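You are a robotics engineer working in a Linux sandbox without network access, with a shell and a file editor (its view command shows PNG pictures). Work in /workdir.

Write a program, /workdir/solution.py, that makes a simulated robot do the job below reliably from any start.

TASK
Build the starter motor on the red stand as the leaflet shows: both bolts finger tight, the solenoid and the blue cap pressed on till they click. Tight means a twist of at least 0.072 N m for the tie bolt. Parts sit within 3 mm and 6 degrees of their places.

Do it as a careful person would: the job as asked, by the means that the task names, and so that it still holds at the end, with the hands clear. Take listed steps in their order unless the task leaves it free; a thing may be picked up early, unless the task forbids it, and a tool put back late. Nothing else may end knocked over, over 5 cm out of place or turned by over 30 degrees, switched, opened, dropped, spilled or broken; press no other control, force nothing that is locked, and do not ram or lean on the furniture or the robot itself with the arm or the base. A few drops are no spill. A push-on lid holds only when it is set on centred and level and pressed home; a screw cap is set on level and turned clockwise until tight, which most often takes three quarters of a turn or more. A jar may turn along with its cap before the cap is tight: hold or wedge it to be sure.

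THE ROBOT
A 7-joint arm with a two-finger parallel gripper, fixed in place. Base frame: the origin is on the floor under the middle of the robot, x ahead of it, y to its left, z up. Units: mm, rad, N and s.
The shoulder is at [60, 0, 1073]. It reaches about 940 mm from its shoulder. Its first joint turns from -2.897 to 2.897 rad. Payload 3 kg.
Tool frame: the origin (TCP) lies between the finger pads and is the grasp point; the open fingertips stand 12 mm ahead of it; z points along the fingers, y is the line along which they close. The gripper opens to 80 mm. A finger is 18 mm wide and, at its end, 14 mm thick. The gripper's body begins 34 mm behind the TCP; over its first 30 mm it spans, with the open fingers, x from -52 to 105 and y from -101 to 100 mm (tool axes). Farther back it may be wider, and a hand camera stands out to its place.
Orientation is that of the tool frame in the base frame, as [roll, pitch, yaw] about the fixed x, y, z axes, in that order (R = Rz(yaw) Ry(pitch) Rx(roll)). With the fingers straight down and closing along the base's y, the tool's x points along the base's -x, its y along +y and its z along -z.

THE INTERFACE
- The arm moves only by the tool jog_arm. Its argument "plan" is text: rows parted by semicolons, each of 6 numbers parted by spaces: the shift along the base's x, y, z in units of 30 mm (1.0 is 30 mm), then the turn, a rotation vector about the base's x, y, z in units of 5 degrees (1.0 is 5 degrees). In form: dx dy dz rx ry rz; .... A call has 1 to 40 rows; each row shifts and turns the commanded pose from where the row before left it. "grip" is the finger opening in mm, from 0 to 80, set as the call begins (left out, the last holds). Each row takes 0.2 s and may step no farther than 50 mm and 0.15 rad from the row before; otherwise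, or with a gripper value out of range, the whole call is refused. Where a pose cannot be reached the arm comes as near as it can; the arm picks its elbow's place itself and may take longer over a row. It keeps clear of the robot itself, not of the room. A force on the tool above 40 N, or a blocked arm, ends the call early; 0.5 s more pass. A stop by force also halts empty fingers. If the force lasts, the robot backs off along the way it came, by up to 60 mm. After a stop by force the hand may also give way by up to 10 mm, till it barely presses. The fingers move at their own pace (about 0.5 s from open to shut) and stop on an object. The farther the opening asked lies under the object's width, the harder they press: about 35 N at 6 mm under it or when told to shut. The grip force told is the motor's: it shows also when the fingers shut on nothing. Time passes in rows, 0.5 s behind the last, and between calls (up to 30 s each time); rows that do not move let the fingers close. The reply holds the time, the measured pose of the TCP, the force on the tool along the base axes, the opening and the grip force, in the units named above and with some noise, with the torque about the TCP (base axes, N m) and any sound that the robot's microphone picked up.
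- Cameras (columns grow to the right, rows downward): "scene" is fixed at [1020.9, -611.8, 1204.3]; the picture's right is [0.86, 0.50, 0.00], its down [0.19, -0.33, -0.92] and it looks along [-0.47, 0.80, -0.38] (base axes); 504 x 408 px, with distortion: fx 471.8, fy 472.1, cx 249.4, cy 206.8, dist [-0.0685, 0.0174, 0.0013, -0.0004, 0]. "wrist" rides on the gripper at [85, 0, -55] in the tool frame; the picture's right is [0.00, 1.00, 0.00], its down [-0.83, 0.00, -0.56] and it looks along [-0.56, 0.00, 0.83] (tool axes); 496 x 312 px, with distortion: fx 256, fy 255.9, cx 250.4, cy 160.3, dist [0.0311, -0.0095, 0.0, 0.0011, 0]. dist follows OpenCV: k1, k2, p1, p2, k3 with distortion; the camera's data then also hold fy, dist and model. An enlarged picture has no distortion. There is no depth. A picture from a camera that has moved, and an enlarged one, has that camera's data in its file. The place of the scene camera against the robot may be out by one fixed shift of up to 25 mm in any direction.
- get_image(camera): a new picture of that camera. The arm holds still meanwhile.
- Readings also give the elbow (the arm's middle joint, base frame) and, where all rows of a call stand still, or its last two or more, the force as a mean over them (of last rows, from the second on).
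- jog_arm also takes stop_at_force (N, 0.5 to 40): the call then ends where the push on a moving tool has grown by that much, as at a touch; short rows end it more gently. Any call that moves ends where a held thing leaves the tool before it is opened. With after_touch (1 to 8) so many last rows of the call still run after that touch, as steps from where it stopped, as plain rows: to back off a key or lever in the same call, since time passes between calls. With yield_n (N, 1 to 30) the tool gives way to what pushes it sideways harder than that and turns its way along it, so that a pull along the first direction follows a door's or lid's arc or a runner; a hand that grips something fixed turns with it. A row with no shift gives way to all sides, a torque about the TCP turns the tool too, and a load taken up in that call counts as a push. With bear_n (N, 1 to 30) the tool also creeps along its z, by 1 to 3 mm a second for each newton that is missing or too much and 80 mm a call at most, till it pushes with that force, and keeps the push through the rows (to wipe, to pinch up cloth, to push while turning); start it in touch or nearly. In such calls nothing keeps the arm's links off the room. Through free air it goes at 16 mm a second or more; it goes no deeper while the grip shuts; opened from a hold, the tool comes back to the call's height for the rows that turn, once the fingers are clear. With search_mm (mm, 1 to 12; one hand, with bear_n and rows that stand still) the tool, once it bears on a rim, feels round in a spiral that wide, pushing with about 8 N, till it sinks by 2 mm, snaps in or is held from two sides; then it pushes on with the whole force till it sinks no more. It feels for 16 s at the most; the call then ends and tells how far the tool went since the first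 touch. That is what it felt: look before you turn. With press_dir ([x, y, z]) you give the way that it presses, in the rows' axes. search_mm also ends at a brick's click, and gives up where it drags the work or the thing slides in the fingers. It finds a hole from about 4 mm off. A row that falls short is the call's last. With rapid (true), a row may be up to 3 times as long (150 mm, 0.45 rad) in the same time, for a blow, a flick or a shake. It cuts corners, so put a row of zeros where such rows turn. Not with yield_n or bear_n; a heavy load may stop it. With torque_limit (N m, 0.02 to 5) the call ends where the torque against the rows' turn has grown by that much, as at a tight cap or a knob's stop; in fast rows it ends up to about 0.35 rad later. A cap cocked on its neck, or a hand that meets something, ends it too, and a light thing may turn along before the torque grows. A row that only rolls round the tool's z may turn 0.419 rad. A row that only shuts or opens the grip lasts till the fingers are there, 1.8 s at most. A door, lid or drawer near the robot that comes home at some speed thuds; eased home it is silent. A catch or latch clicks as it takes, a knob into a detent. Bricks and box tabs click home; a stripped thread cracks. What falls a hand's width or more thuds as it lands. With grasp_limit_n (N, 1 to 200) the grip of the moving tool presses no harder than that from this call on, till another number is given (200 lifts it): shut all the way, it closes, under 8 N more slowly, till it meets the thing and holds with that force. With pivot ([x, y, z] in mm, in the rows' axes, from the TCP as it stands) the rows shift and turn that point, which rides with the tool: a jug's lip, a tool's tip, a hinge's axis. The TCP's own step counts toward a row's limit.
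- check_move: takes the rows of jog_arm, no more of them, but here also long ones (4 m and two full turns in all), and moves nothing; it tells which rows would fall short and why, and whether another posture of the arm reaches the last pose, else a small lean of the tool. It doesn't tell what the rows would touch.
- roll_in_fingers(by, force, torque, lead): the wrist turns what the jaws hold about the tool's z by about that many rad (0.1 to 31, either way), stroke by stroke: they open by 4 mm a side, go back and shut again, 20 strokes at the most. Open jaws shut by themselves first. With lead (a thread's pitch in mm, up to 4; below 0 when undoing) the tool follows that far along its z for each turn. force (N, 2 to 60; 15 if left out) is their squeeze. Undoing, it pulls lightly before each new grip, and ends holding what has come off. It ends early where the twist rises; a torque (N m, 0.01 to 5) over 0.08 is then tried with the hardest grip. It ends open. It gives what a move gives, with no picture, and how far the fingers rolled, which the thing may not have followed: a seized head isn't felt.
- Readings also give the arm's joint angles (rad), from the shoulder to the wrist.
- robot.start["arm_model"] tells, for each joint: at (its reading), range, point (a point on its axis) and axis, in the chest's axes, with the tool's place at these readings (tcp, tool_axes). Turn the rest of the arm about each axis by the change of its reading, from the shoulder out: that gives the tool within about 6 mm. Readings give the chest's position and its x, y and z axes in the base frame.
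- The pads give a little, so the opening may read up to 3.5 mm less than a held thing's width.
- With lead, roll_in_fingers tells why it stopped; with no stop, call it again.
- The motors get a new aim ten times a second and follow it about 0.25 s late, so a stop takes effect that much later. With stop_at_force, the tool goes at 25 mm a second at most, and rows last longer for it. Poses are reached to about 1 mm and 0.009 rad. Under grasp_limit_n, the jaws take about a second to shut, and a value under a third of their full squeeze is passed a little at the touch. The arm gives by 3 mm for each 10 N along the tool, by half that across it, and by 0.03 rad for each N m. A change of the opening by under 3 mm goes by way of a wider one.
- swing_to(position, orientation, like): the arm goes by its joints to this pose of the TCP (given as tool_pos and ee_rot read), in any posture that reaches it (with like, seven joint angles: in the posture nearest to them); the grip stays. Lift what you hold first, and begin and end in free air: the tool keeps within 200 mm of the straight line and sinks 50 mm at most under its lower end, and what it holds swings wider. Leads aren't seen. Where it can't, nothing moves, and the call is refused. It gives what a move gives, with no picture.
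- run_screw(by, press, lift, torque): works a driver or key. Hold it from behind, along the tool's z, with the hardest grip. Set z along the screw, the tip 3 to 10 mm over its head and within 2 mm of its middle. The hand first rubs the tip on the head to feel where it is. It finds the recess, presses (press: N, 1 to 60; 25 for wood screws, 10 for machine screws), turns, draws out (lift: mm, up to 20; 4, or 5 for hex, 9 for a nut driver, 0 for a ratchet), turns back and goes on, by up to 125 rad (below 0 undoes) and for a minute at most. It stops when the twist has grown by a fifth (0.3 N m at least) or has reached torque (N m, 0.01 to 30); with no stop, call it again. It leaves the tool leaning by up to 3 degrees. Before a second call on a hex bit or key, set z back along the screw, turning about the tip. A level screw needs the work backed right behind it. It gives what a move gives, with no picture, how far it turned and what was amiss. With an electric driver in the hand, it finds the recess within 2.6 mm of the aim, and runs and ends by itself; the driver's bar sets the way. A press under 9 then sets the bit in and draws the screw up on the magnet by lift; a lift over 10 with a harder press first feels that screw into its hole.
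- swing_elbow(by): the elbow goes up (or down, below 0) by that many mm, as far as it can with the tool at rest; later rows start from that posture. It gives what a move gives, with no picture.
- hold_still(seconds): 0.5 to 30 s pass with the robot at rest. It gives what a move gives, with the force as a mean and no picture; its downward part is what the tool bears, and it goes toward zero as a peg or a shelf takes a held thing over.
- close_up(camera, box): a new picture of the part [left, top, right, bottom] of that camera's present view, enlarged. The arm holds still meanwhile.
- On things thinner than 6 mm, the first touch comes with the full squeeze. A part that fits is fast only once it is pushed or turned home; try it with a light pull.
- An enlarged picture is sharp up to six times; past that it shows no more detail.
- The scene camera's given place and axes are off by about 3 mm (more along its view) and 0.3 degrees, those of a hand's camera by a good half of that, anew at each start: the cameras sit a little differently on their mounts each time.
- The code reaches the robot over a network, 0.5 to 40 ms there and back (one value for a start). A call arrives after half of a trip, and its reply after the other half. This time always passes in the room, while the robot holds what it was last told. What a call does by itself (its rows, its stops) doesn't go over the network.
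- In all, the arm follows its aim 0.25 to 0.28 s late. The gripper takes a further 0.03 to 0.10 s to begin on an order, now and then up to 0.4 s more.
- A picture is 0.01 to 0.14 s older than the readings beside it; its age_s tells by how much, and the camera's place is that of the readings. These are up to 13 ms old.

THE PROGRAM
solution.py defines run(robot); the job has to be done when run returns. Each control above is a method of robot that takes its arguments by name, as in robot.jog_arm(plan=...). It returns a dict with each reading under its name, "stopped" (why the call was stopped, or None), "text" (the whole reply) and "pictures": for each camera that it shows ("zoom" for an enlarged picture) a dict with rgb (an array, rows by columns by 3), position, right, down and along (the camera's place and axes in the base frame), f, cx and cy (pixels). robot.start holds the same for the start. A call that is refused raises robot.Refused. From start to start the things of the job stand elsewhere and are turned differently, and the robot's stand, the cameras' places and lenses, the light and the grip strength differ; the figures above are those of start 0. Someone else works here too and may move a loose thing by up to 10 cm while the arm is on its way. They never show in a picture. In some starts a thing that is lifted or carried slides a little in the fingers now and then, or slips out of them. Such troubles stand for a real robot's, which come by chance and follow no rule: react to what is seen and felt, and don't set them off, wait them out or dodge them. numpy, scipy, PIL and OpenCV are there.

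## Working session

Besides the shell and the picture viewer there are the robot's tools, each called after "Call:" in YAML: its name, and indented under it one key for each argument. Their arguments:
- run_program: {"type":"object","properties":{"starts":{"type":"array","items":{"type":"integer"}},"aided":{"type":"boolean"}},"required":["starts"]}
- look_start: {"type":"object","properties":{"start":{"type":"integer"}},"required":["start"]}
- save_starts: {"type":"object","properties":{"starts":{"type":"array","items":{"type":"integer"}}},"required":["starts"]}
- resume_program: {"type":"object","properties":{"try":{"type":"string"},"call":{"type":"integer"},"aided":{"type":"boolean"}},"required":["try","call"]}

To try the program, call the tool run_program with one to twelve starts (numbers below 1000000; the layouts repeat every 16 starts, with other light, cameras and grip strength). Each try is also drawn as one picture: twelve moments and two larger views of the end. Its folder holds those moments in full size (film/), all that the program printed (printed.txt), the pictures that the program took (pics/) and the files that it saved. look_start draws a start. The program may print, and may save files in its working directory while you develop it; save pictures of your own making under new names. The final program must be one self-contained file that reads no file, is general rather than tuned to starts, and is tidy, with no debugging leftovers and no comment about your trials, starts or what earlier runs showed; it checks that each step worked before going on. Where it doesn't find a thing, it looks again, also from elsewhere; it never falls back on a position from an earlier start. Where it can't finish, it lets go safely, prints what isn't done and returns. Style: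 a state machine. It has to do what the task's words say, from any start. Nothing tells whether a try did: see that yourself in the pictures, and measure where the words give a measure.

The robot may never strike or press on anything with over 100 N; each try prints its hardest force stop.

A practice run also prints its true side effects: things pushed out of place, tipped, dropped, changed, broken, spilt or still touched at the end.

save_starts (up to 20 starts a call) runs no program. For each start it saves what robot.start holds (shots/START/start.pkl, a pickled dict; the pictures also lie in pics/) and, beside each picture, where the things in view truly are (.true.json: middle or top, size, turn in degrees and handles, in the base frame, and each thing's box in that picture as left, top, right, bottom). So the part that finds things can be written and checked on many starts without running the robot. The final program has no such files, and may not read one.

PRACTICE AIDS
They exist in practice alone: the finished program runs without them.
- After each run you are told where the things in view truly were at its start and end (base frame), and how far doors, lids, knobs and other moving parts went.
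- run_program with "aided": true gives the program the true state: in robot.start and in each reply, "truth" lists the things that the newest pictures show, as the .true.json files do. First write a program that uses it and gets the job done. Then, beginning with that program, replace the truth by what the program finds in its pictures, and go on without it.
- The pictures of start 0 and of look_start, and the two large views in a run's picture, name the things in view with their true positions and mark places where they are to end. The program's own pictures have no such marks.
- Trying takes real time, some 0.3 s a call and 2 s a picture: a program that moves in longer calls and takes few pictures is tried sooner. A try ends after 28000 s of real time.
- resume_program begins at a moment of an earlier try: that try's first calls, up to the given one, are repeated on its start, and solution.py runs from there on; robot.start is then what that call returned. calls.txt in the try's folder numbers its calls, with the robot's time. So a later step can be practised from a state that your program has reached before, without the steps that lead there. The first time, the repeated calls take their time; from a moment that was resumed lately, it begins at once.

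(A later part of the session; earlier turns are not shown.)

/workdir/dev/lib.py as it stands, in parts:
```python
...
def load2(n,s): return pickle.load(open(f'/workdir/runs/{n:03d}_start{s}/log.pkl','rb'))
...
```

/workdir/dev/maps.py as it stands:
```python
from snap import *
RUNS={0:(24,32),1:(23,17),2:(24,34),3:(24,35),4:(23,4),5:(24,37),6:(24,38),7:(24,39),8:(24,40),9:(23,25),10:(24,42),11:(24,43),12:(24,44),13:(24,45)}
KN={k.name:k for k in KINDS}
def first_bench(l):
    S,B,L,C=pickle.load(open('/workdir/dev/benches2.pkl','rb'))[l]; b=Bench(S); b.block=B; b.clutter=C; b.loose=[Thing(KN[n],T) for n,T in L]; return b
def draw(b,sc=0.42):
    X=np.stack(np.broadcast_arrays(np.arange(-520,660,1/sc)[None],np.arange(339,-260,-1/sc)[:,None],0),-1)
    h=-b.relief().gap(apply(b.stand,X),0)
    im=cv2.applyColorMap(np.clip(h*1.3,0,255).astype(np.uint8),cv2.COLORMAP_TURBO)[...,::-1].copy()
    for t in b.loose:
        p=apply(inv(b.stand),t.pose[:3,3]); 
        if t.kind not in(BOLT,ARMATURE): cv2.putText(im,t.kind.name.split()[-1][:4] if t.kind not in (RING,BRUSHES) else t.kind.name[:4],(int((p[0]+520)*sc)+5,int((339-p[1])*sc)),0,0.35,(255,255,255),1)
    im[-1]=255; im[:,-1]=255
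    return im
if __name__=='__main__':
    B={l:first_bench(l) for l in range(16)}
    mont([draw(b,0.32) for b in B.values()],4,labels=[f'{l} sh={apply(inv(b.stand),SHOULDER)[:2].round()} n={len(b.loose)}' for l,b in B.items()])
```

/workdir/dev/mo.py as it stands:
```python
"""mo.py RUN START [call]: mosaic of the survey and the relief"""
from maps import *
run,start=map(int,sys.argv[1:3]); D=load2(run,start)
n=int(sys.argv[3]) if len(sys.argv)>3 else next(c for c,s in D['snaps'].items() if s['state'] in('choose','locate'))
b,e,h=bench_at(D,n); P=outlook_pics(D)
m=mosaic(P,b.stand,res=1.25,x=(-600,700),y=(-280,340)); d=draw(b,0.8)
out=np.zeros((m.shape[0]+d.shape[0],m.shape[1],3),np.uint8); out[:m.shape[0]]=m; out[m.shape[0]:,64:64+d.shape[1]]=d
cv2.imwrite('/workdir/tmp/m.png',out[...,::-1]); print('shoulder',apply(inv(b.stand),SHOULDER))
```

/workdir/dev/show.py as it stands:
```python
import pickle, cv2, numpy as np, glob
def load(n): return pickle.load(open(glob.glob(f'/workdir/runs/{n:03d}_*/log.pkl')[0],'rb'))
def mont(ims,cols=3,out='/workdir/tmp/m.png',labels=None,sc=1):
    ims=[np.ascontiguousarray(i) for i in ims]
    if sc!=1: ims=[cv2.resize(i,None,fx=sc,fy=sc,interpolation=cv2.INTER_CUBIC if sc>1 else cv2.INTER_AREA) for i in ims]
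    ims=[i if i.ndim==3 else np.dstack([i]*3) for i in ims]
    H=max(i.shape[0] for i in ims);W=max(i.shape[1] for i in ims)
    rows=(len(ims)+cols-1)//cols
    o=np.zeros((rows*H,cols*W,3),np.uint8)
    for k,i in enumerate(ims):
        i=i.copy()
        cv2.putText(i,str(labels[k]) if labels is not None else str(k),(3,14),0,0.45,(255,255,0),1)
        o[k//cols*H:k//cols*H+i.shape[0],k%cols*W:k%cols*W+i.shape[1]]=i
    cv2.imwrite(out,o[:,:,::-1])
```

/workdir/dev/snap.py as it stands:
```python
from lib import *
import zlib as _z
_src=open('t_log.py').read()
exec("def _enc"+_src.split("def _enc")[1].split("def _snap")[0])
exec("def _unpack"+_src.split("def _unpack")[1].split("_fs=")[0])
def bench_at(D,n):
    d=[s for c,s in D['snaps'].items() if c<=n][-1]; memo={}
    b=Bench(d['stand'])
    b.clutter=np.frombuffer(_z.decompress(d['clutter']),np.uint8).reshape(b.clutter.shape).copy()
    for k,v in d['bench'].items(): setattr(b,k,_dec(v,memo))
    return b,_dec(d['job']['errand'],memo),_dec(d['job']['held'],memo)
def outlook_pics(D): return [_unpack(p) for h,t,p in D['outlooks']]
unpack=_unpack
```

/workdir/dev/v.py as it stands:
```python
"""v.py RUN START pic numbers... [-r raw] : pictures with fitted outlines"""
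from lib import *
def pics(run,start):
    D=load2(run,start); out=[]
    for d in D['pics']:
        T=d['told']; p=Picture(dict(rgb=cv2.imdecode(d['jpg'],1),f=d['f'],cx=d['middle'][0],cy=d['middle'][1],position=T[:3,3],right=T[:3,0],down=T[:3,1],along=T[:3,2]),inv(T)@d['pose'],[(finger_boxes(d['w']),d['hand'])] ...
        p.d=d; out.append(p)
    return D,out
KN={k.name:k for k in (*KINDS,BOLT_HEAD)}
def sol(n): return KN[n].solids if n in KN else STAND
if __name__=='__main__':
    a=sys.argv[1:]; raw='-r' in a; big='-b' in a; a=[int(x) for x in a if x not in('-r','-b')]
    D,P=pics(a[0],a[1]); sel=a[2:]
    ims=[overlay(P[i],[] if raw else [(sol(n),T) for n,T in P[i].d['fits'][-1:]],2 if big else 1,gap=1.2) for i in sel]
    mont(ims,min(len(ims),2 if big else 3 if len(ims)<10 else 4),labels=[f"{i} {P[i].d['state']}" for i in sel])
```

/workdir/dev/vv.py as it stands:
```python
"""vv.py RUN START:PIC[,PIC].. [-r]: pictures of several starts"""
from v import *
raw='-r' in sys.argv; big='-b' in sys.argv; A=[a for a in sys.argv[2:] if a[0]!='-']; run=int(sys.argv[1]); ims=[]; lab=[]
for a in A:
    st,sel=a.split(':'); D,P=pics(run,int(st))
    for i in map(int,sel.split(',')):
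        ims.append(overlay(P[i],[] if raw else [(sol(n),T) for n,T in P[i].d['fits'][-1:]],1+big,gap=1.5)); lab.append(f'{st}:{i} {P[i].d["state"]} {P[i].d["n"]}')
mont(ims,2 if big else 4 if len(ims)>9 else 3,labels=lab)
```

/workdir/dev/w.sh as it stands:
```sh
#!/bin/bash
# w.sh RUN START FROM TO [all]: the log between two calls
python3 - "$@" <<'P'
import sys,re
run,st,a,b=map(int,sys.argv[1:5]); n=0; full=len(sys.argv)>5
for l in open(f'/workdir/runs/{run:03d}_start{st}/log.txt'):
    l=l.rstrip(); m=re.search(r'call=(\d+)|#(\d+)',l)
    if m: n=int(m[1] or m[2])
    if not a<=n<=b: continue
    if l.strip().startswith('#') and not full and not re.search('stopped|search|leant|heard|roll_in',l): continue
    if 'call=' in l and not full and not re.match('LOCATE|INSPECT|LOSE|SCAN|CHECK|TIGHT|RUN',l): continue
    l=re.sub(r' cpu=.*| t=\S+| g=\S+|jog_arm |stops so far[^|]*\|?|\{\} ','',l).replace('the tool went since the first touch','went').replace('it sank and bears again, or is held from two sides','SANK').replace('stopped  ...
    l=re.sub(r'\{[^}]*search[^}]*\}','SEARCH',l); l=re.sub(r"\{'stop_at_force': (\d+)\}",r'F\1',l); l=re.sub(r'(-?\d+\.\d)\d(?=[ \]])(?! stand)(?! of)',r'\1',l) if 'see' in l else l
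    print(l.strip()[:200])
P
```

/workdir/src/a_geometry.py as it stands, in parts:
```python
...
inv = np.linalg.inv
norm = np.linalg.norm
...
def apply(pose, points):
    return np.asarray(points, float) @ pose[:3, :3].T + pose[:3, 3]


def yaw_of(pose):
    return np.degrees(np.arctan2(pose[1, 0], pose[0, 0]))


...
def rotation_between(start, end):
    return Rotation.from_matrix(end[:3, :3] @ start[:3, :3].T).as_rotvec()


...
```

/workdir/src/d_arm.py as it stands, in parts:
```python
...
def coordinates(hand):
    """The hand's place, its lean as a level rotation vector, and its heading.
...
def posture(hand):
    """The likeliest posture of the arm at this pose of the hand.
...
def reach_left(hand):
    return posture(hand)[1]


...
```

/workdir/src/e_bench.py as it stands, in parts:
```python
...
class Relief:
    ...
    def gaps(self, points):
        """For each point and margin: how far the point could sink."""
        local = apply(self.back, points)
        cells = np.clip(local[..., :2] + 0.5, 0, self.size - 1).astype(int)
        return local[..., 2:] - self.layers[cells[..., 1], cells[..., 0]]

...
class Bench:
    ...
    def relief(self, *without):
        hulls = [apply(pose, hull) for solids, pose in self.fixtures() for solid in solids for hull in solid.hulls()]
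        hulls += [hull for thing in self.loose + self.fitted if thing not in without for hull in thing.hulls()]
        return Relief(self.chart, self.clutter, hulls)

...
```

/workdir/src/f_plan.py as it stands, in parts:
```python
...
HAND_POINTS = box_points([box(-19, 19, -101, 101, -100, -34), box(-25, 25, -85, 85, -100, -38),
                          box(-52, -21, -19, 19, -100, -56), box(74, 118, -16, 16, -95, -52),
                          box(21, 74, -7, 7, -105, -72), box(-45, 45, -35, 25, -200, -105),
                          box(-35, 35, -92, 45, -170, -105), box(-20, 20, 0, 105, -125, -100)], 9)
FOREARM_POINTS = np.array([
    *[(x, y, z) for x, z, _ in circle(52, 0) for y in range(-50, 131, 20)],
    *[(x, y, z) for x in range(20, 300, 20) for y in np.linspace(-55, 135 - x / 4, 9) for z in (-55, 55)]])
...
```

View /workdir/tmp/m.png

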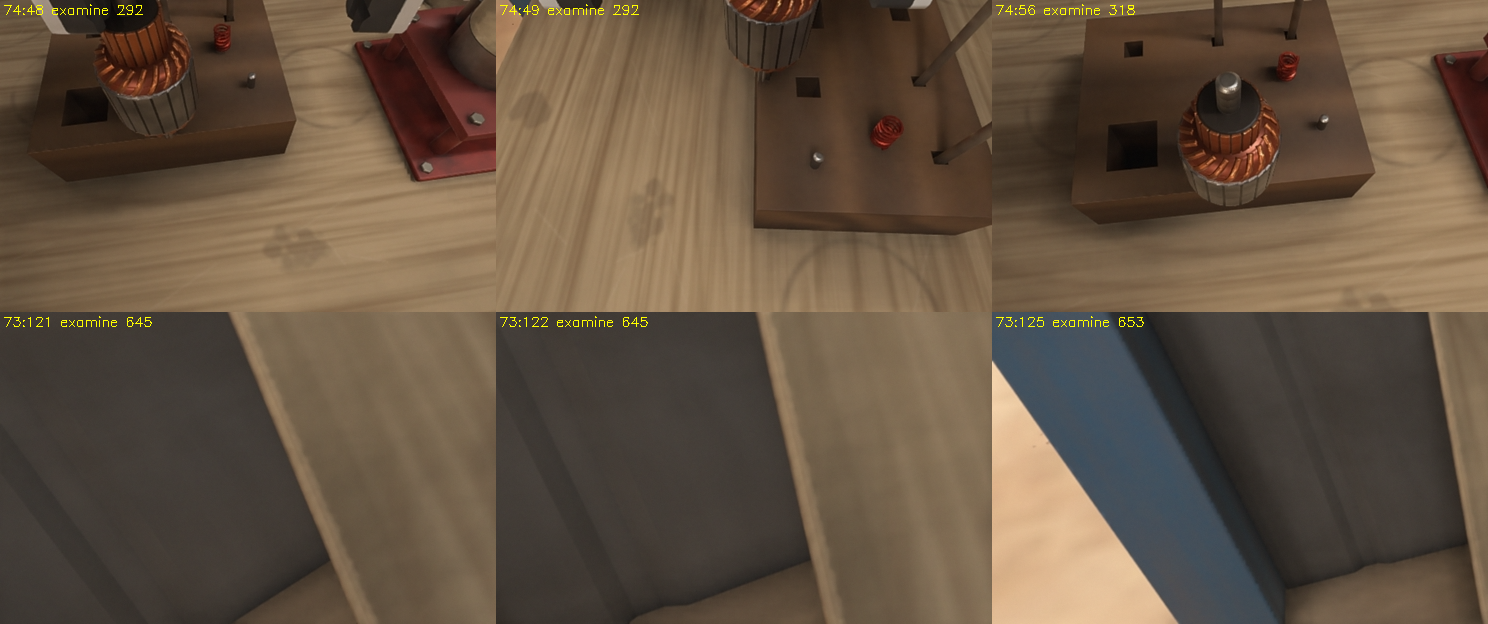

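```bash
cd /workdir/dev && python3 vv.py 30 66:127,128,124 73:108,109,115,116,117,118; cd ..; dev/w.sh 30 73 535 625 a| grep -v "^best" | awk '!/^see/ || !s[$2]++' | cut -c1-200 | head -80; grep roll_in runs/030_start73/log.txt | tail -6 | sed 's/.*fingers rolled/rolled/'
```

```text
TIGHTEN tie bolt call=535
#536 14 {'grip': 18.0} p=[375.1, 567.8, 967.2] F=[0.0, -0.1, 0.3] w=17.3
#537 8 F5 p=[375.6, 568.2, 952.5] F=[-1.0, 0.2, 0.6] w=17.3
#538 4 t=1423.6 p=[375.6, 568.2, 952.5] F=[0.3, -0.3, -0.2] w=17.3
#539 roll_in_fingers 1 {'by': 1.8849555921538759, 'force': 20, 'torque': 0.14, 'lead': 1.0} p=[376.3, 567.0, 952.0] F=[0.9, 0.0, -0.1] w=16.6 fingers rolled: 1.885 | strokes: 3
#540 7 t=1443.5 p=[376.2, 567.3, 970.3] F=[0.4, 0.1, 1.1] w=16.6
#541 10 t=1446.0 p=[376.7, 567.2, 969.9] F=[0.4, 0.2, 0.1] w=16.6
see [106] 0.66 stand[0.5 36.2 61.7 -0.0 -0.0 -15.8]
#543 4 t=1447.6 p=[376.4, 567.1, 980.1] F=[0.3, 0.4, -0.5] w=16.6
#544 12 {'grip': 18.0} p=[323.8, 516.0, 967.6] F=[-0.5, 0.6, -0.6] w=17.8
#545 9 F5 p=[323.0, 516.2, 952.5] F=[0.2, -0.5, 1.0] w=17.8
#546 4 t=1454.2 p=[323.4, 515.7, 952.4] F=[0.8, -0.4, -0.4] w=17.8
#547 roll_in_fingers 1 {'by': 1.8849555921538759, 'force': 20, 'torque': 0.14, 'lead': 1.0} p=[323.8, 514.7, 952.3] F=[-0.3, 0.2, -0.5] w=16.3 fingers rolled: 1.1 | strokes: 3 | stopped: the twist at 
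#548 7 t=1476.4 p=[323.9, 514.9, 970.0] F=[1.1, -0.5, -0.4] w=16.3
#549 5 t=1477.9 p=[323.7, 515.1, 970.3] F=[0.4, -0.5, 0.3] w=16.3
see [107] 0.52 stand[-0.2 -38.0 62.0 0.0 0.0 166.2]
TIGHTEN tie bolt call=550
#551 4 t=1479.5 p=[324.0, 514.4, 979.8] F=[-0.3, 0.3, -0.7] w=16.3
#552 12 {'grip': 18.0} p=[375.5, 567.4, 967.0] F=[0.0, 0.3, -0.5] w=18.3
#553 8 F5 p=[375.6, 567.5, 952.2] F=[0.2, -0.6, -0.7] w=18.3
#554 4 t=1486.0 p=[375.7, 567.5, 952.2] F=[0.4, 0.8, -0.2] w=18.3
#555 roll_in_fingers 1 {'by': 3.7699111843077517, 'force': 20, 'torque': 0.1, 'lead': 1.0} p=[376.2, 567.5, 952.2] F=[1.1, 0.2, -0.4] w=17.4 fingers rolled: 0.035 | strokes: 2 | stopped: the twist at 
#556 7 t=1498.5 p=[375.8, 567.2, 970.0] F=[-0.7, -0.1, 0.3] w=17.4
#557 2 t=1499.4 p=[375.8, 567.2, 970.0] F=[-0.7, 0.0, 0.1] w=17.4
see [108] 0.65 stand[0.3 36.3 61.6 -0.0 0.0 40.9]
#559 11 {'grip': 18.0} p=[324.0, 515.5, 967.3] F=[0.3, 0.4, 0.0] w=17.4
#560 8 F5 p=[324.0, 515.5, 952.6] F=[0.0, -1.0, -0.1] w=17.4
#561 4 t=1506.0 p=[324.0, 515.5, 952.5] F=[1.1, 0.1, -0.3] w=17.4
#562 roll_in_fingers 1 {'by': 3.7699111843077517, 'force': 20, 'torque': 0.1, 'lead': 1.0} p=[323.7, 515.8, 952.6] F=[0.5, 0.8, 0.1] w=17.4 fingers rolled: 0.035 | strokes: 2 | stopped: the twist at t
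#563 7 t=1518.8 p=[323.8, 515.6, 970.6] F=[-0.3, -0.1, -0.6] w=17.4
#564 2 t=1519.8 p=[323.6, 515.7, 970.6] F=[-0.2, -0.8, 0.7] w=17.4
see [109] 0.59 stand[-0.5 -36.7 61.8 0.0 -0.0 -137.5]
TICK_OFF tie bolt call=565
CHOOSE solenoid core call=565
LOCATE solenoid core call=565
#566 4 t=1522.6 p=[323.9, 515.6, 979.7] F=[0.6, -0.3, 0.1] w=17.4
#567 24 {'grip': 80.0} p=[494.5, 160.5, 885.4] F=[0.3, 0.1, 0.0] w=80.1
see [110] 0.65 stand[378.4 -172.9 0.0 0.0 0.0 0.0]
APPROACH solenoid core call=568
solenoid core cost 13.1 tilt 40 lean 40>40 partlean 0>0 w22 z41 open 36.0 skew 0,0
#569 14 {'grip': 36.0} p=[496.5, 149.9, 826.1] F=[0.4, -0.6, -0.9] w=36.2
see [111] 0.64 stand[378.3 -172.9 -0.0 0.0 0.0 0.0]
TAKE solenoid core call=570
#571 4 t=1534.0 p=[496.2, 150.0, 815.7] F=[0.7, -0.4, 0.0] w=36.2
#572 15 F5 p=[496.6, 150.4, 780.7] F=[-0.8, -0.7, 0.0] w=36.2
#573 2 {'grip': 0.0} p=[496.7, 150.4, 780.7] F=[0.4, -0.1, 0.5] w=21.3
AGAIN HARNESS drops solenoid core at row 8/26 stand [302. -53.  10.]
#574 8 t=1541.4 p=[522.0, 271.3, 791.1] F=[0.5, 0.4, -0.6] w=21.3
#575 2 {'grip': 29.3} p=[525.9, 291.1, 790.8] F=[0.4, 0.4, -0.4] w=29.3
#576 2 {'grip': 0.0} p=[526.2, 291.1, 791.0] F=[0.4, -0.5, -0.1] w=0.0
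LOSE solenoid core call=576
#577 2 {'grip': 10.0} p=[526.2, 291.1, 791.2] F=[-0.1, 0.1, 1.6] w=9.9
#578 9 t=1546.7 p=[526.2, 290.7, 831.0] F=[0.2, 0.4, 0.0] w=9.9
AGAIN the part was lost
EXAMINE solenoid core call=578
SCAN solenoid core call=578
strays [(0.46, [316, -62, 28], 0), (0.32, [315, -63, 28], 0), (0.19, [326, -55, 11], 90)]
EXAMINE solenoid core call=588
#589 40 {'grip': 80.0} p=[539.1, 284.9, 907.2] F=[-0.8, -0.2, -0.5] w=79.8
#590 6 {'grip': 80.0} p=[534.5, 275.3, 897.4] F=[-0.4, 0.4, 0.6] w=79.8
#592 23 {'grip': 80.0} p=[529.1, 279.4, 897.3] F=[-0.4, -0.1, 0.0] w=79.8
CHOOSE solenoid core call=593
LOCATE solenoid core call=593
#594 4 {'grip': 80.0} p=[527.1, 285.2, 884.9] F=[0.0, -0.2, 0.1] w=79.8
see [114] 0.61 stand[314.8 -61.5 0.0 0.1 -0.4 44.9]
APPROACH solenoid core call=595
solenoid core cost 13.2 tilt 40 lean 40>40 partlean 0>0 w22 z41 open 36.0 skew 0,0
#596 17 {'grip': 36.0} p=[530.6, 273.9, 824.8] F=[0.4, -0.3, 0.1] w=36.3
see [115] 0.51 stand[314.5 -61.7 0.0 0.3 0.1 44.9]
TAKE solenoid core call=597
#598 4 t=1597.6 p=[530.7, 273.7, 814.7] F=[-0.1, 0.3, 0.7] w=36.3
#599 4 t=1598.9 p=[529.5, 274.5, 814.8] F=[0.6, 0.7, -0.2] w=36.3
#600 4 t=1600.2 p=[529.7, 273.6, 814.8] F=[-0.1, 0.2, 0.3] w=36.3
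#601 15 F5 p=[529.9, 274.2, 781.1] F=[0.7, 0.1, 0.7] w=36.3
#602 2 {'grip': 0.0} p=[529.9, 274.1, 781.1] F=[0.9, 0.4, 0.3] w=21.4
CARRY solenoid core call=602
#603 20 t=1610.2 p=[390.8, 500.7, 873.1] F=[0.6, -0.6, -1.7] w=21.4
#604 swing_elbow 1 {'by': 200} p=[391.0, 500.8, 873.3] F=[-0.5, 0.4, -1.6] w=21.4 out of reach, approached as far as the arm can: row 1
#605 4 t=1612.5 p=[391.5, 501.4, 866.5] F=[0.0, 0.0, -0.6] w=21.4
CHECK_GRIP solenoid core call=605
rolled: 1.501 | strokes: 3 | stopped: the twist at the wrist rose to the torque asked for
rolled: 1.536 | strokes: 3 | stopped: the twist at the wrist rose to the torque asked for
rolled: 1.885 | strokes: 3
rolled: 1.1 | strokes: 3 | stopped: the twist at the wrist rose to the torque asked for
rolled: 0.035 | strokes: 2 | stopped: the twist at the wrist rose to the torque asked for
rolled: 0.035 | strokes: 2 | stopped: the twist at the wrist rose to the torque asked for
```

View /workdir/tmp/m.png

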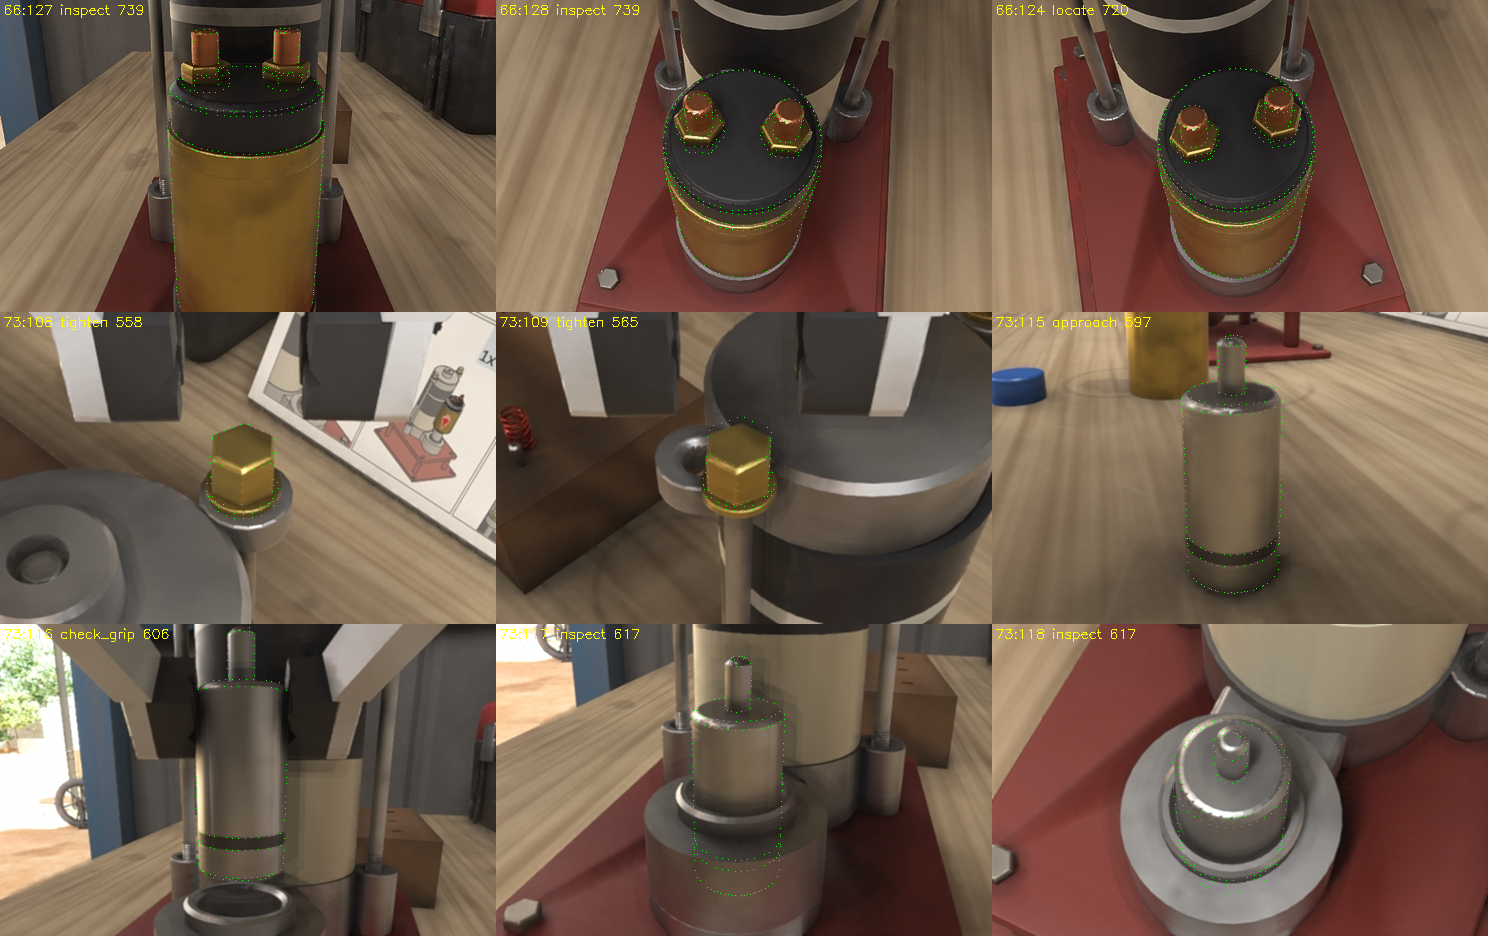

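```bash
cd /workdir; sed -n '/call=479/,/call=498/p' runs/030_start73/log.txt | cut -c1-260; cd dev; cat kin.py | head -50; python3 - <<'P'
from lib import *
D=load2(30,73)
for e in D['errs']:
    if 483<=e[0]<=494 or e[0]>660: print(e[0],e[1],e[2],e[3][:3,3],e[4][:3,3],np.degrees(e[7]).round(),round(reach_left(e[3]),1),coordinates(e[3])[3:].round(),np.degrees(norm(rotation_between(e[3],e[4]))).round(1))
P
python3 vv.py 30 73:96,97,98,99,100,101
```

```text
APPROACH tie bolt call=479 cpu=144 real=917
  tie bolt cost 17.1 tilt 70 lean 17>70 partlean 87>0 w10 z151 open 24.0 skew 0,0 
    #480 jog_arm 11 {'grip': 24.0} t=1148.5 p=[611.4, 397.2, 783.5] F=[0.1, -0.9, -0.1] w=24.3 g=0.1 
  see [96] 0.20 stand[154.47 152.30 1.91 78.86 72.95 51.65] 
TAKE tie bolt call=481 cpu=144 real=919
    #482 jog_arm 4 {} t=1149.9 p=[611.3, 397.3, 773.5] F=[0.8, 0.3, -0.3] w=24.3 g=0.1 
    #483 jog_arm 9 {'stop_at_force': 5} t=1152.2 p=[611.2, 397.8, 758.3] F=[-0.6, 0.5, -1.1] w=24.3 g=0.0 
    #484 jog_arm 2 {'grip': 0.0} t=1153.3 p=[611.1, 397.7, 759.5] F=[0.0, -0.3, 1.7] w=8.5 g=33.2 
CARRY tie bolt call=484 cpu=144 real=920
    #485 jog_arm 35 {} t=1161.7 p=[315.3, 520.6, 1113.7] F=[0.1, 0.3, 0.1] w=8.5 g=33.3 
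    #486 jog_arm 5 {} t=1163.2 p=[315.3, 520.3, 1096.2] F=[0.0, 0.5, -0.4] w=8.5 g=32.9 
CHECK_GRIP tie bolt call=486 cpu=145 real=926
  see [97] 0.31 stand[-1.18 -37.16 207.99 0.21 0.28 24.07] grip[2.37 -1.20 -0.31 -5.58 0.11 2.27]
  see [97] 0.35 stand[49.12 -26.16 201.42 -10.45 -14.46 49.45] grip[-11.08 2.68 10.51 14.89 18.90 -6.46]
  see [97] 0.42 stand[51.80 -25.74 201.56 -7.66 -17.27 37.24] grip[-12.14 0.94 10.59 4.85 19.26 -2.26]
  see [97] 0.51 stand[1.29 -36.86 195.89 0.71 1.31 36.10] grip[-6.95 0.92 9.04 5.75 -1.05 -1.84]
  see [97] 0.53 stand[-17.32 -41.41 202.52 4.15 7.63 42.52] grip[-1.31 1.40 6.87 12.01 -7.92 -4.17]
INSERT tie bolt call=487 cpu=146 real=928
    #488 jog_arm 11 {} t=1167.7 p=[311.5, 526.8, 1094.8] F=[-0.7, 0.1, -0.7] w=8.5 g=32.8 
    #489 jog_arm 4 {} t=1169.0 p=[311.9, 526.0, 1094.9] F=[-0.3, 1.0, -0.1] w=8.5 g=33.0 
    #490 jog_arm 4 {} t=1170.3 p=[312.8, 526.1, 1095.0] F=[0.1, -0.1, 0.1] w=8.5 g=33.1 
    #491 jog_arm 40 {'stop_at_force': 8} t=1178.8 p=[312.5, 525.5, 993.5] F=[1.7, -0.1, -0.1] w=8.5 g=33.0 
    #492 jog_arm 20 {'stop_at_force': 8} t=1183.2 p=[311.5, 526.4, 957.3] F=[-3.4, 2.0, 0.8] w=0.2 g=23.0 stopped in row 19: TOUCH
RELEASE tie bolt call=492 cpu=146 real=971
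    #493 jog_arm 2 {'grip': 16.0} t=1184.3 p=[312.5, 525.5, 957.3] F=[0.0, 0.6, 1.0] w=16.2 g=0.0 
    #494 jog_arm 8 {} t=1186.4 p=[312.5, 525.4, 980.2] F=[1.5, -0.1, -0.6] w=16.2 g=0.1 
INSPECT tie bolt call=494 cpu=146 real=974
    #496 jog_arm 4 {} t=1187.9 p=[312.6, 525.3, 990.7] F=[-0.4, 0.3, 0.8] w=16.2 g=0.1 
    #497 jog_arm 26 {'grip': 80.0} t=1193.6 p=[295.9, 513.5, 1016.6] F=[0.8, -0.8, -0.3] w=79.5 g=0.1 
  see [98, 99] 0.57 stand[-0.06 -37.33 67.64 -0.00 -0.00 57.04] 
RUN_DOWN tie bolt call=498 cpu=147 real=977
from snap import *
import pickle,lib
M=pickle.load(open('/workdir/shots/0/start.pkl','rb'))['arm_model']
def fk(q):
    T=shift(z=1072.8); out=[]
    for a,p,ax,v in zip(M['at'],M['point'],M['axis'],q):
        out.append((apply(T,p),T[:3,:3]@ax)); T=T@shift(*p)@twist(np.r_[0,0,0,unit(np.array(ax))*(v-a)])@shift(*-np.array(p))
    return out
def err(pose,q):
    J=fk(q); F,room=posture(pose)
    return norm(J[4][0]-F[:3,3]),np.degrees(np.arccos(abs(J[4][1]@F[:3,0]).clip(0,1))),np.degrees(np.arccos((J[5][1]@F[:3,1]).clip(-1,1))),-room
if __name__=='__main__':
  E=[(e[4],e[7]) for s in (32,34,35,39,40,42,43,44) for e in load2(24,s)['errs'] if e[1] in('take','insert')]
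  for w in (1,3,10):
    lib.SWIVEL=w; t=time.time()
    print(w,np.percentile([err(*e) for e in E],[50,90,100],axis=0).ravel(),(time.time()-t)/len(E))
483 take False [611.57 397.53 759.17] [611.2 397.8 758.3] [ 18.  50.  17.  98.   6.  31. -84.] 47.9 [ 16.   5. 107.] 0.2
484 take False [611.54 397.55 759.1 ] [611.1 397.7 759.5] [ 18.  50.  17.  98.   6.  31. -84.] 47.9 [ 16.   5. 107.] 0.2
485 carry False [ 316.02  520.52 1114.54] [ 315.3  520.6 1113.7] [ 89.  19.  -7. 100. -58.  99. -55.] 23.0 [-37. -60. 148.] 0.4
486 carry False [ 316.02  520.52 1096.9 ] [ 315.3  520.3 1096.2] [ 91.  20. -10. 101. -58.  97. -54.] 28.0 [-37. -60. 148.] 0.3
488 insert False [ 312.62  525.83 1095.85] [ 311.5  526.8 1094.8] [ 92.  32. -11.  87. -55. 112. -53.] 20.2 [-54. -57. 136.] 0.1
489 insert False [ 312.62  525.83 1095.85] [ 311.9  526.  1094.9] [ 92.  32. -11.  87. -55. 112. -53.] 20.2 [-54. -57. 136.] 0.1
490 insert False [ 312.62  525.83 1095.85] [ 312.8  526.1 1095. ] [ 92.  32. -11.  87. -55. 112. -53.] 20.2 [-54. -57. 136.] 0.1
491 insert False [312.64 525.85 993.78] [312.5 525.5 993.5] [ 90.  39.  -9.  89. -53. 107. -45.] 21.9 [-54. -57. 136.] 0.3
492 insert True [312.64 525.85 955.78] [311.5 526.4 957.3] [ 90.  43.  -9.  88. -52. 105. -42.] 29.8 [-54. -57. 136.] 0.3
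493 release False [312.64 525.85 957.28] [312.5 525.5 957.3] [ 90.  43.  -9.  89. -52. 105. -42.] 29.5 [-54. -57. 136.] 0.3
494 release False [312.62 525.82 979.87] [312.5 525.4 980.2] [ 90.  40.  -9.  89. -52. 106. -44.] 25.0 [-54. -57. 136.] 0.3
662 examine False [270.59 568.2  869.92] [ 76.1 479.4 884. ] [ 114.   26.  -32.  115. -157.  -33.  120.] 12.1 [  7. -25.  16.] 110.7
663 examine False [ 76.1 479.4 884. ] [ 76.  479.4 883.9] [ 114.   26.  -32.  115. -157.  -33.  120.] 39.9 [ 12.  -2. 127.] 0.0
664 examine False [252.9  560.13 855.79] [ 85.2 482.2 880.8] [ 117.   28.  -37.  115. -152.  -32.  120.] 23.9 [  7. -23.  26.] 96.0
666 let_go False [270.59 568.2  852.98] [ 85.1 482.2 880.8] [ 117.   28.  -37.  115. -152.  -32.  120.] 12.1 [  7. -25.  16.] 105.9
667 let_go False [  85.1  482.2 1070. ] [ 85.  481.  888.7] [ 118.   27.  -38.  116. -152.  -32.  120.] 49.8 [ 12.  -3. 123.] 0.6
```

View /workdir/tmp/m.png

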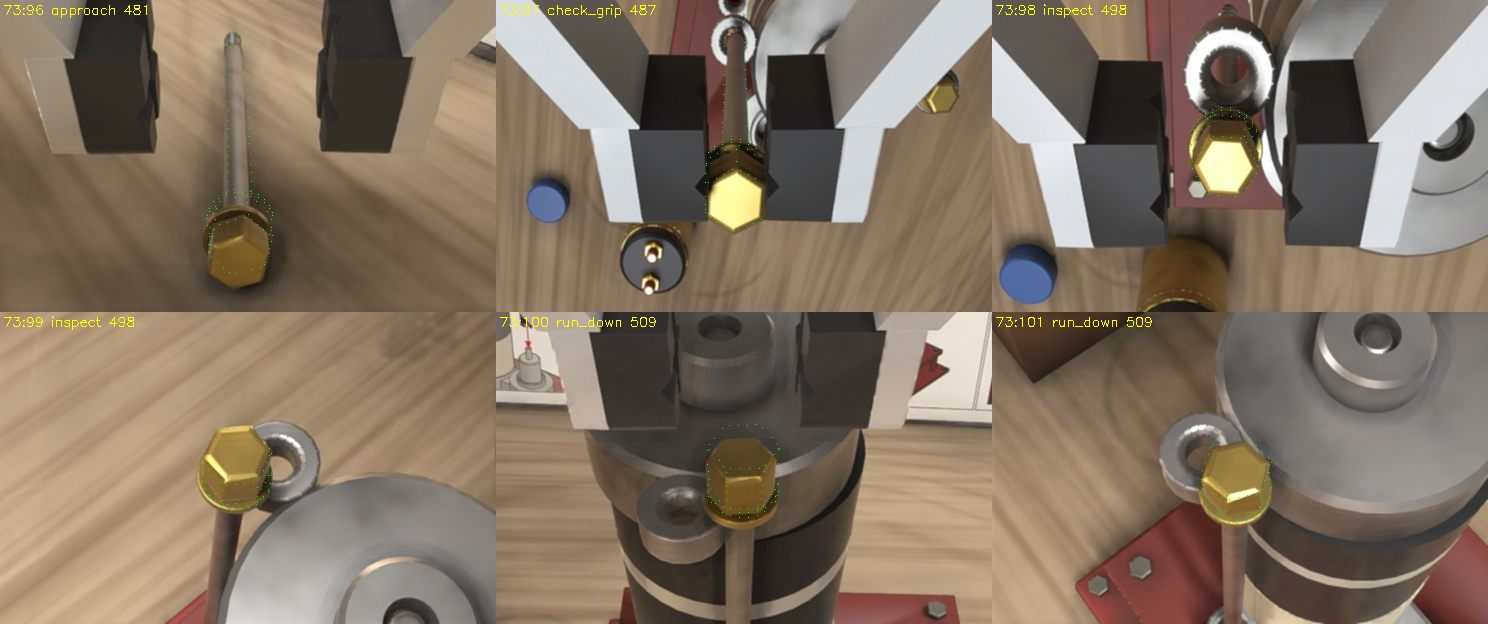

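```bash
cd /workdir/dev; python3 - <<'P'
from lib import *
import collections
for run in (27,30):
  for d in sorted(glob.glob(f'/workdir/runs/{run:03d}_start*')):
    s=int(d.split('start')[1]); D=load2(run,s); last=-9; out=[]
    for e in D['errs']:
        q=np.degrees(e[7])
        if (abs(q[4])>85 or q[5]<-5 or abs(q[2])>70) and e[0]-last>12: out.append(f'{e[0]}{e[1][:5]}({q[2]:.0f},{q[4]:.0f},{q[5]:.0f})'); last=e[0]
    print(run,s,' '.join(out)[:330])
D=load2(30,73)
for e in D['errs']:
    if 638<=e[0]<=662: print(e[0],e[1],apply(inv(D['snaps'][565]['stand']),e[3][:3,3]).round(),np.degrees(e[7]).round(),round(reach_left(e[3]),1),coordinates(e[3])[3:].round())
P
grep -h "swing_to" /workdir/runs/030*/log.txt | head -3 | cut -c1-300; sed -n '/#66[0-7] /p' /workdir/runs/030_start73/log.txt | cut -c1-400
```

```text
27 48 13calib(-6,-8,-14) 350carry(97,-10,34)
27 49 13calib(-2,-5,-14)
27 51 13calib(-5,-11,-12)
27 53 13calib(6,2,-21)
27 54 13calib(17,41,-13)
27 55 13calib(8,23,-11) 498carry(76,-22,57)
27 56 13calib(-1,-1,-16)
27 58 13calib(10,11,-17)
27 59 13calib(-3,-3,-19)
27 60 13calib(2,1,-17)
27 61 13calib(-1,-1,-21)
27 62 13calib(-8,-6,-17) 28surve(101,24,98) 44surve(97,27,100) 58surve(94,29,91) 71surve(123,39,31) 84locat(99,64,61) 97inser(140,34,39) 110take(137,36,27) 123relea(139,35,39) 136take(146,43,30) 149inspe(122,45,50) 162inser(117,50,39) 175draw_(137,38,54) 188inser(108,56,60) 201locat(125,36,46) 214relea(120,46,48) 227carry(116,49,53) 2
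30 64 13calib(9,17,-14) 298take(-8,-10,-13)
30 65 13calib(5,12,-13)
30 66 13calib(-3,-9,-12) 645appro(-26,-18,-13) 663scan(83,-70,49) 676appro(11,-124,2) 697appro(15,13,-8)
30 68 13calib(32,-131,1) 28surve(126,11,94) 44surve(107,19,96) 59surve(128,34,30) 73surve(147,19,26) 86choos(137,-13,62) 196take(-27,-3,-6)
30 69 13calib(22,14,-21)
30 70 13calib(11,22,-14) 216take(-20,-14,-6)
30 71 13calib(-8,-26,-11) 578take(-21,-19,-17)
30 73 13calib(2,1,-14) 171appro(-49,-32,-19) 620appro(-36,-28,-9) 634scan(-28,-140,-32) 648exami(-32,-150,-33) 662exami(-32,-157,-33)
30 74 13calib(-15,-17,-17) 618appro(-38,-25,-18) 634scan(86,-75,52) 654exami(72,-60,65) 667scan(83,-71,49) 682exami(106,-29,31) 699scan(81,-63,47) 722scan(72,-58,39) 822scan(128,35,30) 840surve(70,-18,96)
30 76 13calib(-1,-2,-17) 225appro(-29,-26,-5) 243scan(76,-60,42)
30 78 13calib(3,3,-18)
30 79 13calib(10,21,-14) 594appro(-36,-28,-9) 612scan(83,-71,50) 626take(36,14,-19)
638 scan [ 22. -73. 370.] [  92.   18.  -29.  118. -140.  -32.  120.] 50.0 [-18.  10.  62.]
640 scan [ 22. -73. 370.] [  92.   17.  -29.  118. -141.  -33.  120.] 50.0 [-18.  10.  62.]
642 examine [-198. -240.  125.] [  94.   18.  -30.  119. -140.  -32.  120.] 49.8 [-4.  2. 63.]
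644 examine [-203. -250.  125.] [ 100.   21.  -31.  117. -146.  -32.  118.] 49.4 [ -1.  -4. 163.]
646 examine [-175. -236.  126.] [ 102.   21.  -32.  117. -146.  -33.  120.] 49.7 [-4.  2. 61.]
648 examine [-180. -247.  126.] [ 104.   23.  -32.  115. -150.  -33.  117.] 49.3 [ -1.  -4. 161.]
650 examine [-235. -309.  125.] [ 105.   23.  -32.  116. -149.  -33.  118.] 49.7 [-4.  1. 71.]
652 examine [-238. -321.  125.] [ 109.   24.  -32.  115. -153.  -33.  118.] 49.3 [ -1.  -4. 171.]
654 examine [-214. -298.  125.] [ 109.   24.  -32.  115. -153.  -33.  118.] 49.6 [-4.  2. 69.]
656 examine [-217. -309.  125.] [ 109.   24.  -28.  115. -158.  -33.  119.] 49.2 [ -1.  -4. 169.]
658 examine [-192. -295.  125.] [ 110.   25.  -29.  115. -157.  -32.  120.] 49.6 [-4.  2. 67.]
660 examine [-196. -306.  125.] [ 112.   25.  -29.  115. -159.  -33.  118.] 49.0 [ -1.  -4. 167.]
662 examine [-75. -37. 130.] [ 114.   26.  -32.  115. -157.  -33.  120.] 12.1 [  7. -25.  16.]
    #87 swing_to 1 {'position': [346.1, 382.9, 1078.0], 'orientation': [3.14, 0.0, -2.213], 'like': [0.9290944545219426, 0.0, 0.0, 2.2689280275926285, 0.0, 0.8726646259971648, 0.0]} t=146.6 p=[346.1, 383.4, 1078.2] F=[-0.5, 0.2, -0.5] w=79.9 g=0.0 
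    #660 jog_arm 15 {'grip': 80.0} t=1695.9 p=[67.2, 476.5, 885.9] F=[0.3, -0.2, -1.3] w=79.9 g=0.0 out of reach, approached as far as the arm can: row 3 (row 3: joint 6, 7 at its end (1 is at the shoulder); short by 5.0 mm and 0.035 rad)
    #662 jog_arm 28 {'grip': 80.0} t=1698.9 p=[76.1, 479.4, 884.0] F=[0.0, -0.4, 0.6] w=79.9 g=0.1 out of reach, approached as far as the arm can: row 3 (row 3: joint 6, 7 at its end (1 is at the shoulder); short by 10.0 mm and 0.087 rad)
    #663 swing_elbow 1 {'by': 200} t=1699.8 p=[76.0, 479.4, 883.9] F=[0.7, 0.2, 0.3] w=79.9 g=0.0 out of reach, approached as far as the arm can: row 1
    #664 jog_arm 40 {'grip': 80.0, 'stop_at_force': 8} t=1700.9 p=[85.2, 482.2, 880.8] F=[0.2, 0.2, 0.2] w=79.9 g=0.0 out of reach, approached as far as the arm can: row 3 (row 3: joint 6, 7 at its end (1 is at the shoulder); short by 5.0 mm and 0.052 rad)
    #666 jog_arm 2 {'grip': 80.0} t=1701.8 p=[85.1, 482.2, 880.8] F=[0.3, -0.7, -0.7] w=79.9 g=0.1 
    #667 jog_arm 22 {} t=1702.7 p=[85.0, 481.0, 888.7] F=[-0.2, -0.5, -0.3] w=79.9 g=0.1 out of reach, approached as far as the arm can: row 2 (row 2: joint 6, 7 at its end (1 is at the shoulder); short by 12.0 mm and 0.017 rad)
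```

```bash
cd /workdir/dev; python3 mo.py 30 69 200; ls ../runs/030_start69 ../runs/030_start69/film; python3 - <<'P'
from snap import *
D=load2(30,69); b,e,h=bench_at(D,203)
for x in D['errs']:
    if x[0] in (203,210,217):
        H=x[4]; R=b.relief(); print(x[0],np.degrees(x[7]).round(),coordinates(H)[3:].round(),apply(inv(b.stand),H[:3,3]).round())
        for nm,pts in (('hand',apply(H,HAND_POINTS)),('fore',apply(posture(H)[0],FOREARM_POINTS))):
            g=R.gaps(pts); print(nm,g.min(0).round(),[apply(inv(b.stand),pts[g[:,k].argmin()]).round() for k in (3,5)],[apply(inv(H),pts[g[:,k].argmin()]).round() for k in (3,5)])
P
```

```text
shoulder [  28.98 -536.67  333.31]
../runs/030_start69:
calls.txt
film
film.png
log.pkl
log.txt
pics
printed.txt
solution.py

../runs/030_start69/film:
00_0s.png
01_23s.png
02_54s.png
03_96s.png
04_169s.png
05_222s.png
06_278s.png
07_348s.png
08_447s.png
09_622s.png
10_771s.png
11_915s.png
203 [ 79.  55. -17.  64.  12.  58.  39.] [ 3. -4. 24.] [-286.  182.  142.]
hand [132. 130. 122.  -2.  -8. -17. -30. -49.] [array([-374.,  232.,  180.]), array([-380.,  218.,  178.])] [array([-19., 101., -34.]), array([ -4., 101., -34.])]
fore [155. 144. 142. 139. 133. 120. 107.  88.] [array([-227.,   69.,  297.]), array([-236.,   87.,  291.])] [array([  72.,  -92., -163.]), array([  59.,  -78., -156.])]
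210 [76. 63. -7. 50. -2. 67. 34.] [-2. -8. 39.] [-311.  184.  133.]
hand [122. 120.  12.   9.   3.  -5. -50. -70.] [array([-331.,  233.,  191.]), array([-332.,  217.,  190.])] [array([-52.,  19., -56.]), array([-36.,  19., -56.])]
fore [156. 154. 152. 146. 136. 125. 111.  87.] [array([-282.,   73.,  288.]), array([-256.,   65.,  296.])] [array([  92.,  -58., -159.]), array([  97.,  -85., -164.])]
217 [73. 54. -6. 65.  2. 57. 44.] [ 3. -5. 25.] [-286.  182.  142.]
hand [131. 129. 113.  -3.  -8. -17. -30. -50.] [array([-375.,  231.,  179.]), array([-380.,  217.,  178.])] [array([-19., 101., -34.]), array([ -4., 101., -34.])]
fore [155. 144. 142. 139. 133. 119. 107.  87.] [array([-228.,   68.,  297.]), array([-254.,   76.,  290.])] [array([  72.,  -91., -163.]), array([  74.,  -64., -156.])]
```

View /workdir/tmp/m.png

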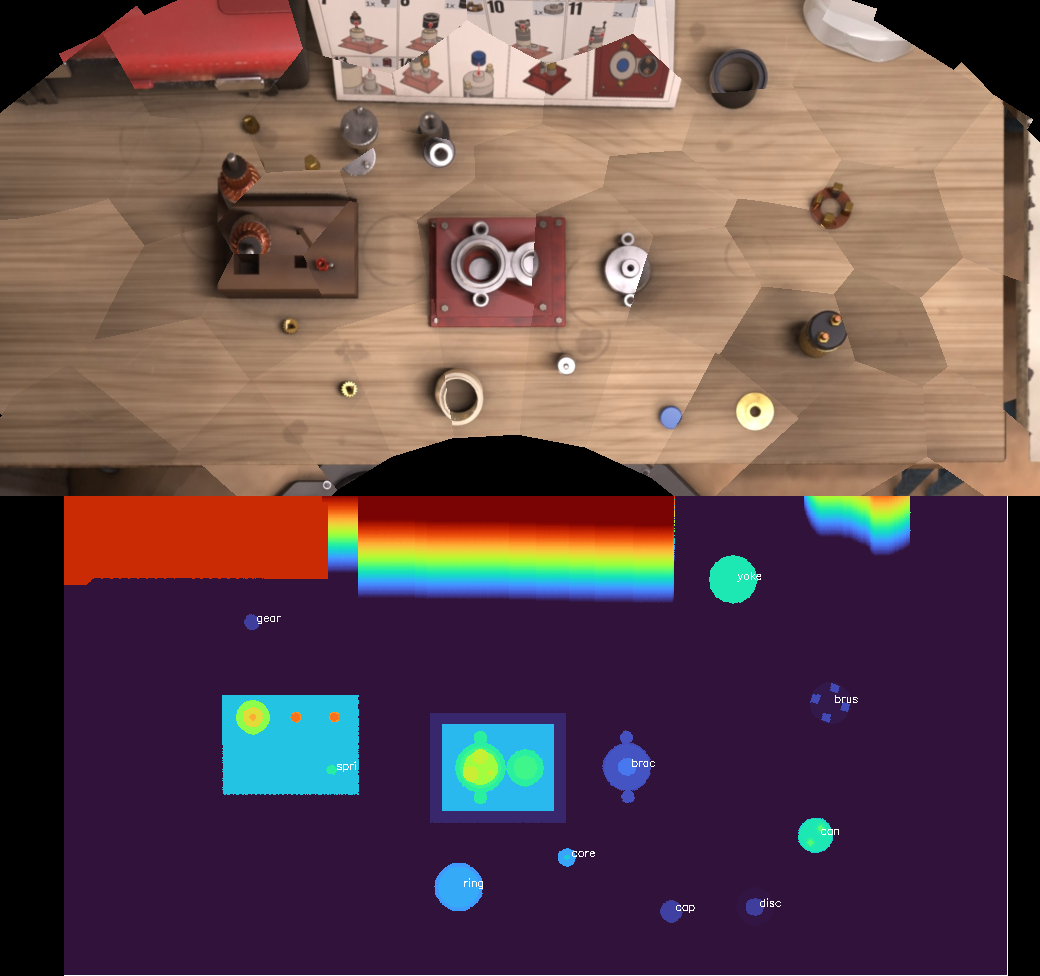

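```bash
cd /workdir/dev; python3 - <<'P'
from maps import *
import json
for l in range(16):
    b=first_bench(l); T={}
    for f in glob.glob(f'/workdir/shots/{l}/pics/*.true.json'):
        d=json.load(open(f))
        for t in (d if isinstance(d,list) else d['things']):
            T[t['name']]=t
    rows=[(x,int(np.argmax(b.clutter[:,x+560]==175))-260) for x in range(-550,0,50) if (b.clutter[:,x+560]==175).any()]
    print(l,rows)
    for n,t in T.items():
        if 'box' in n: print('   ',n,apply(inv(b.stand),t.get('middle',t.get('top'))).round(),{k:v for k,v in t.items() if k not in('name','box','middle')},round(yaw_of(b.stand)))
P
python3 - <<'P'
import cv2,glob
f=sorted(glob.glob('/workdir/runs/030_start69/film/*'))
im=cv2.imread(f[6]); print(im.shape); cv2.imwrite('/workdir/tmp/m.png',cv2.resize(im,None,fx=1.5,fy=1.5))
P
```

```text
0 [(-550, 221), (-500, 221), (-450, 224), (-400, 226), (-350, 226), (-300, 228), (-250, 228), (-200, 325)]
1 [(-350, 231), (-300, 230), (-250, 227), (-200, 227)]
2 [(-300, 235), (-250, 233), (-200, 233)]
3 [(-350, 233), (-300, 235), (-250, 235), (-200, 235)]
4 [(-400, 223), (-350, 226), (-300, 212), (-250, 212), (-200, 294)]
5 [(-550, 219), (-500, 224), (-450, 226), (-400, 226), (-350, 225), (-300, 225), (-250, 225), (-200, 225)]
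6 [(-500, 226), (-450, 227), (-400, 229), (-350, 232), (-300, 232), (-250, 231), (-200, 231)]
7 [(-250, 231)]
8 [(-350, 249), (-250, 249)]
9 [(-550, 203), (-500, 220), (-450, 213), (-400, 215), (-350, 215), (-300, 214), (-250, 216), (-200, 222)]
10 [(-450, 232), (-400, 236), (-350, 242), (-300, 242), (-250, 239), (-200, 239)]
11 [(-400, 231), (-350, 231), (-300, 231), (-250, 231), (-200, 231)]
12 [(-550, 211), (-500, 221), (-450, 222), (-400, 224), (-350, 225), (-300, 225), (-250, 224), (-200, 229)]
13 [(-550, 220), (-500, 230), (-450, 231), (-400, 233), (-350, 233), (-300, 233), (-250, 230), (-200, 240)]
14 [(-450, 234), (-400, 232), (-350, 236), (-300, 239), (-250, 239)]
15 [(-400, 222), (-350, 222), (-300, 222), (-250, 222)]
(400, 640, 3)
```

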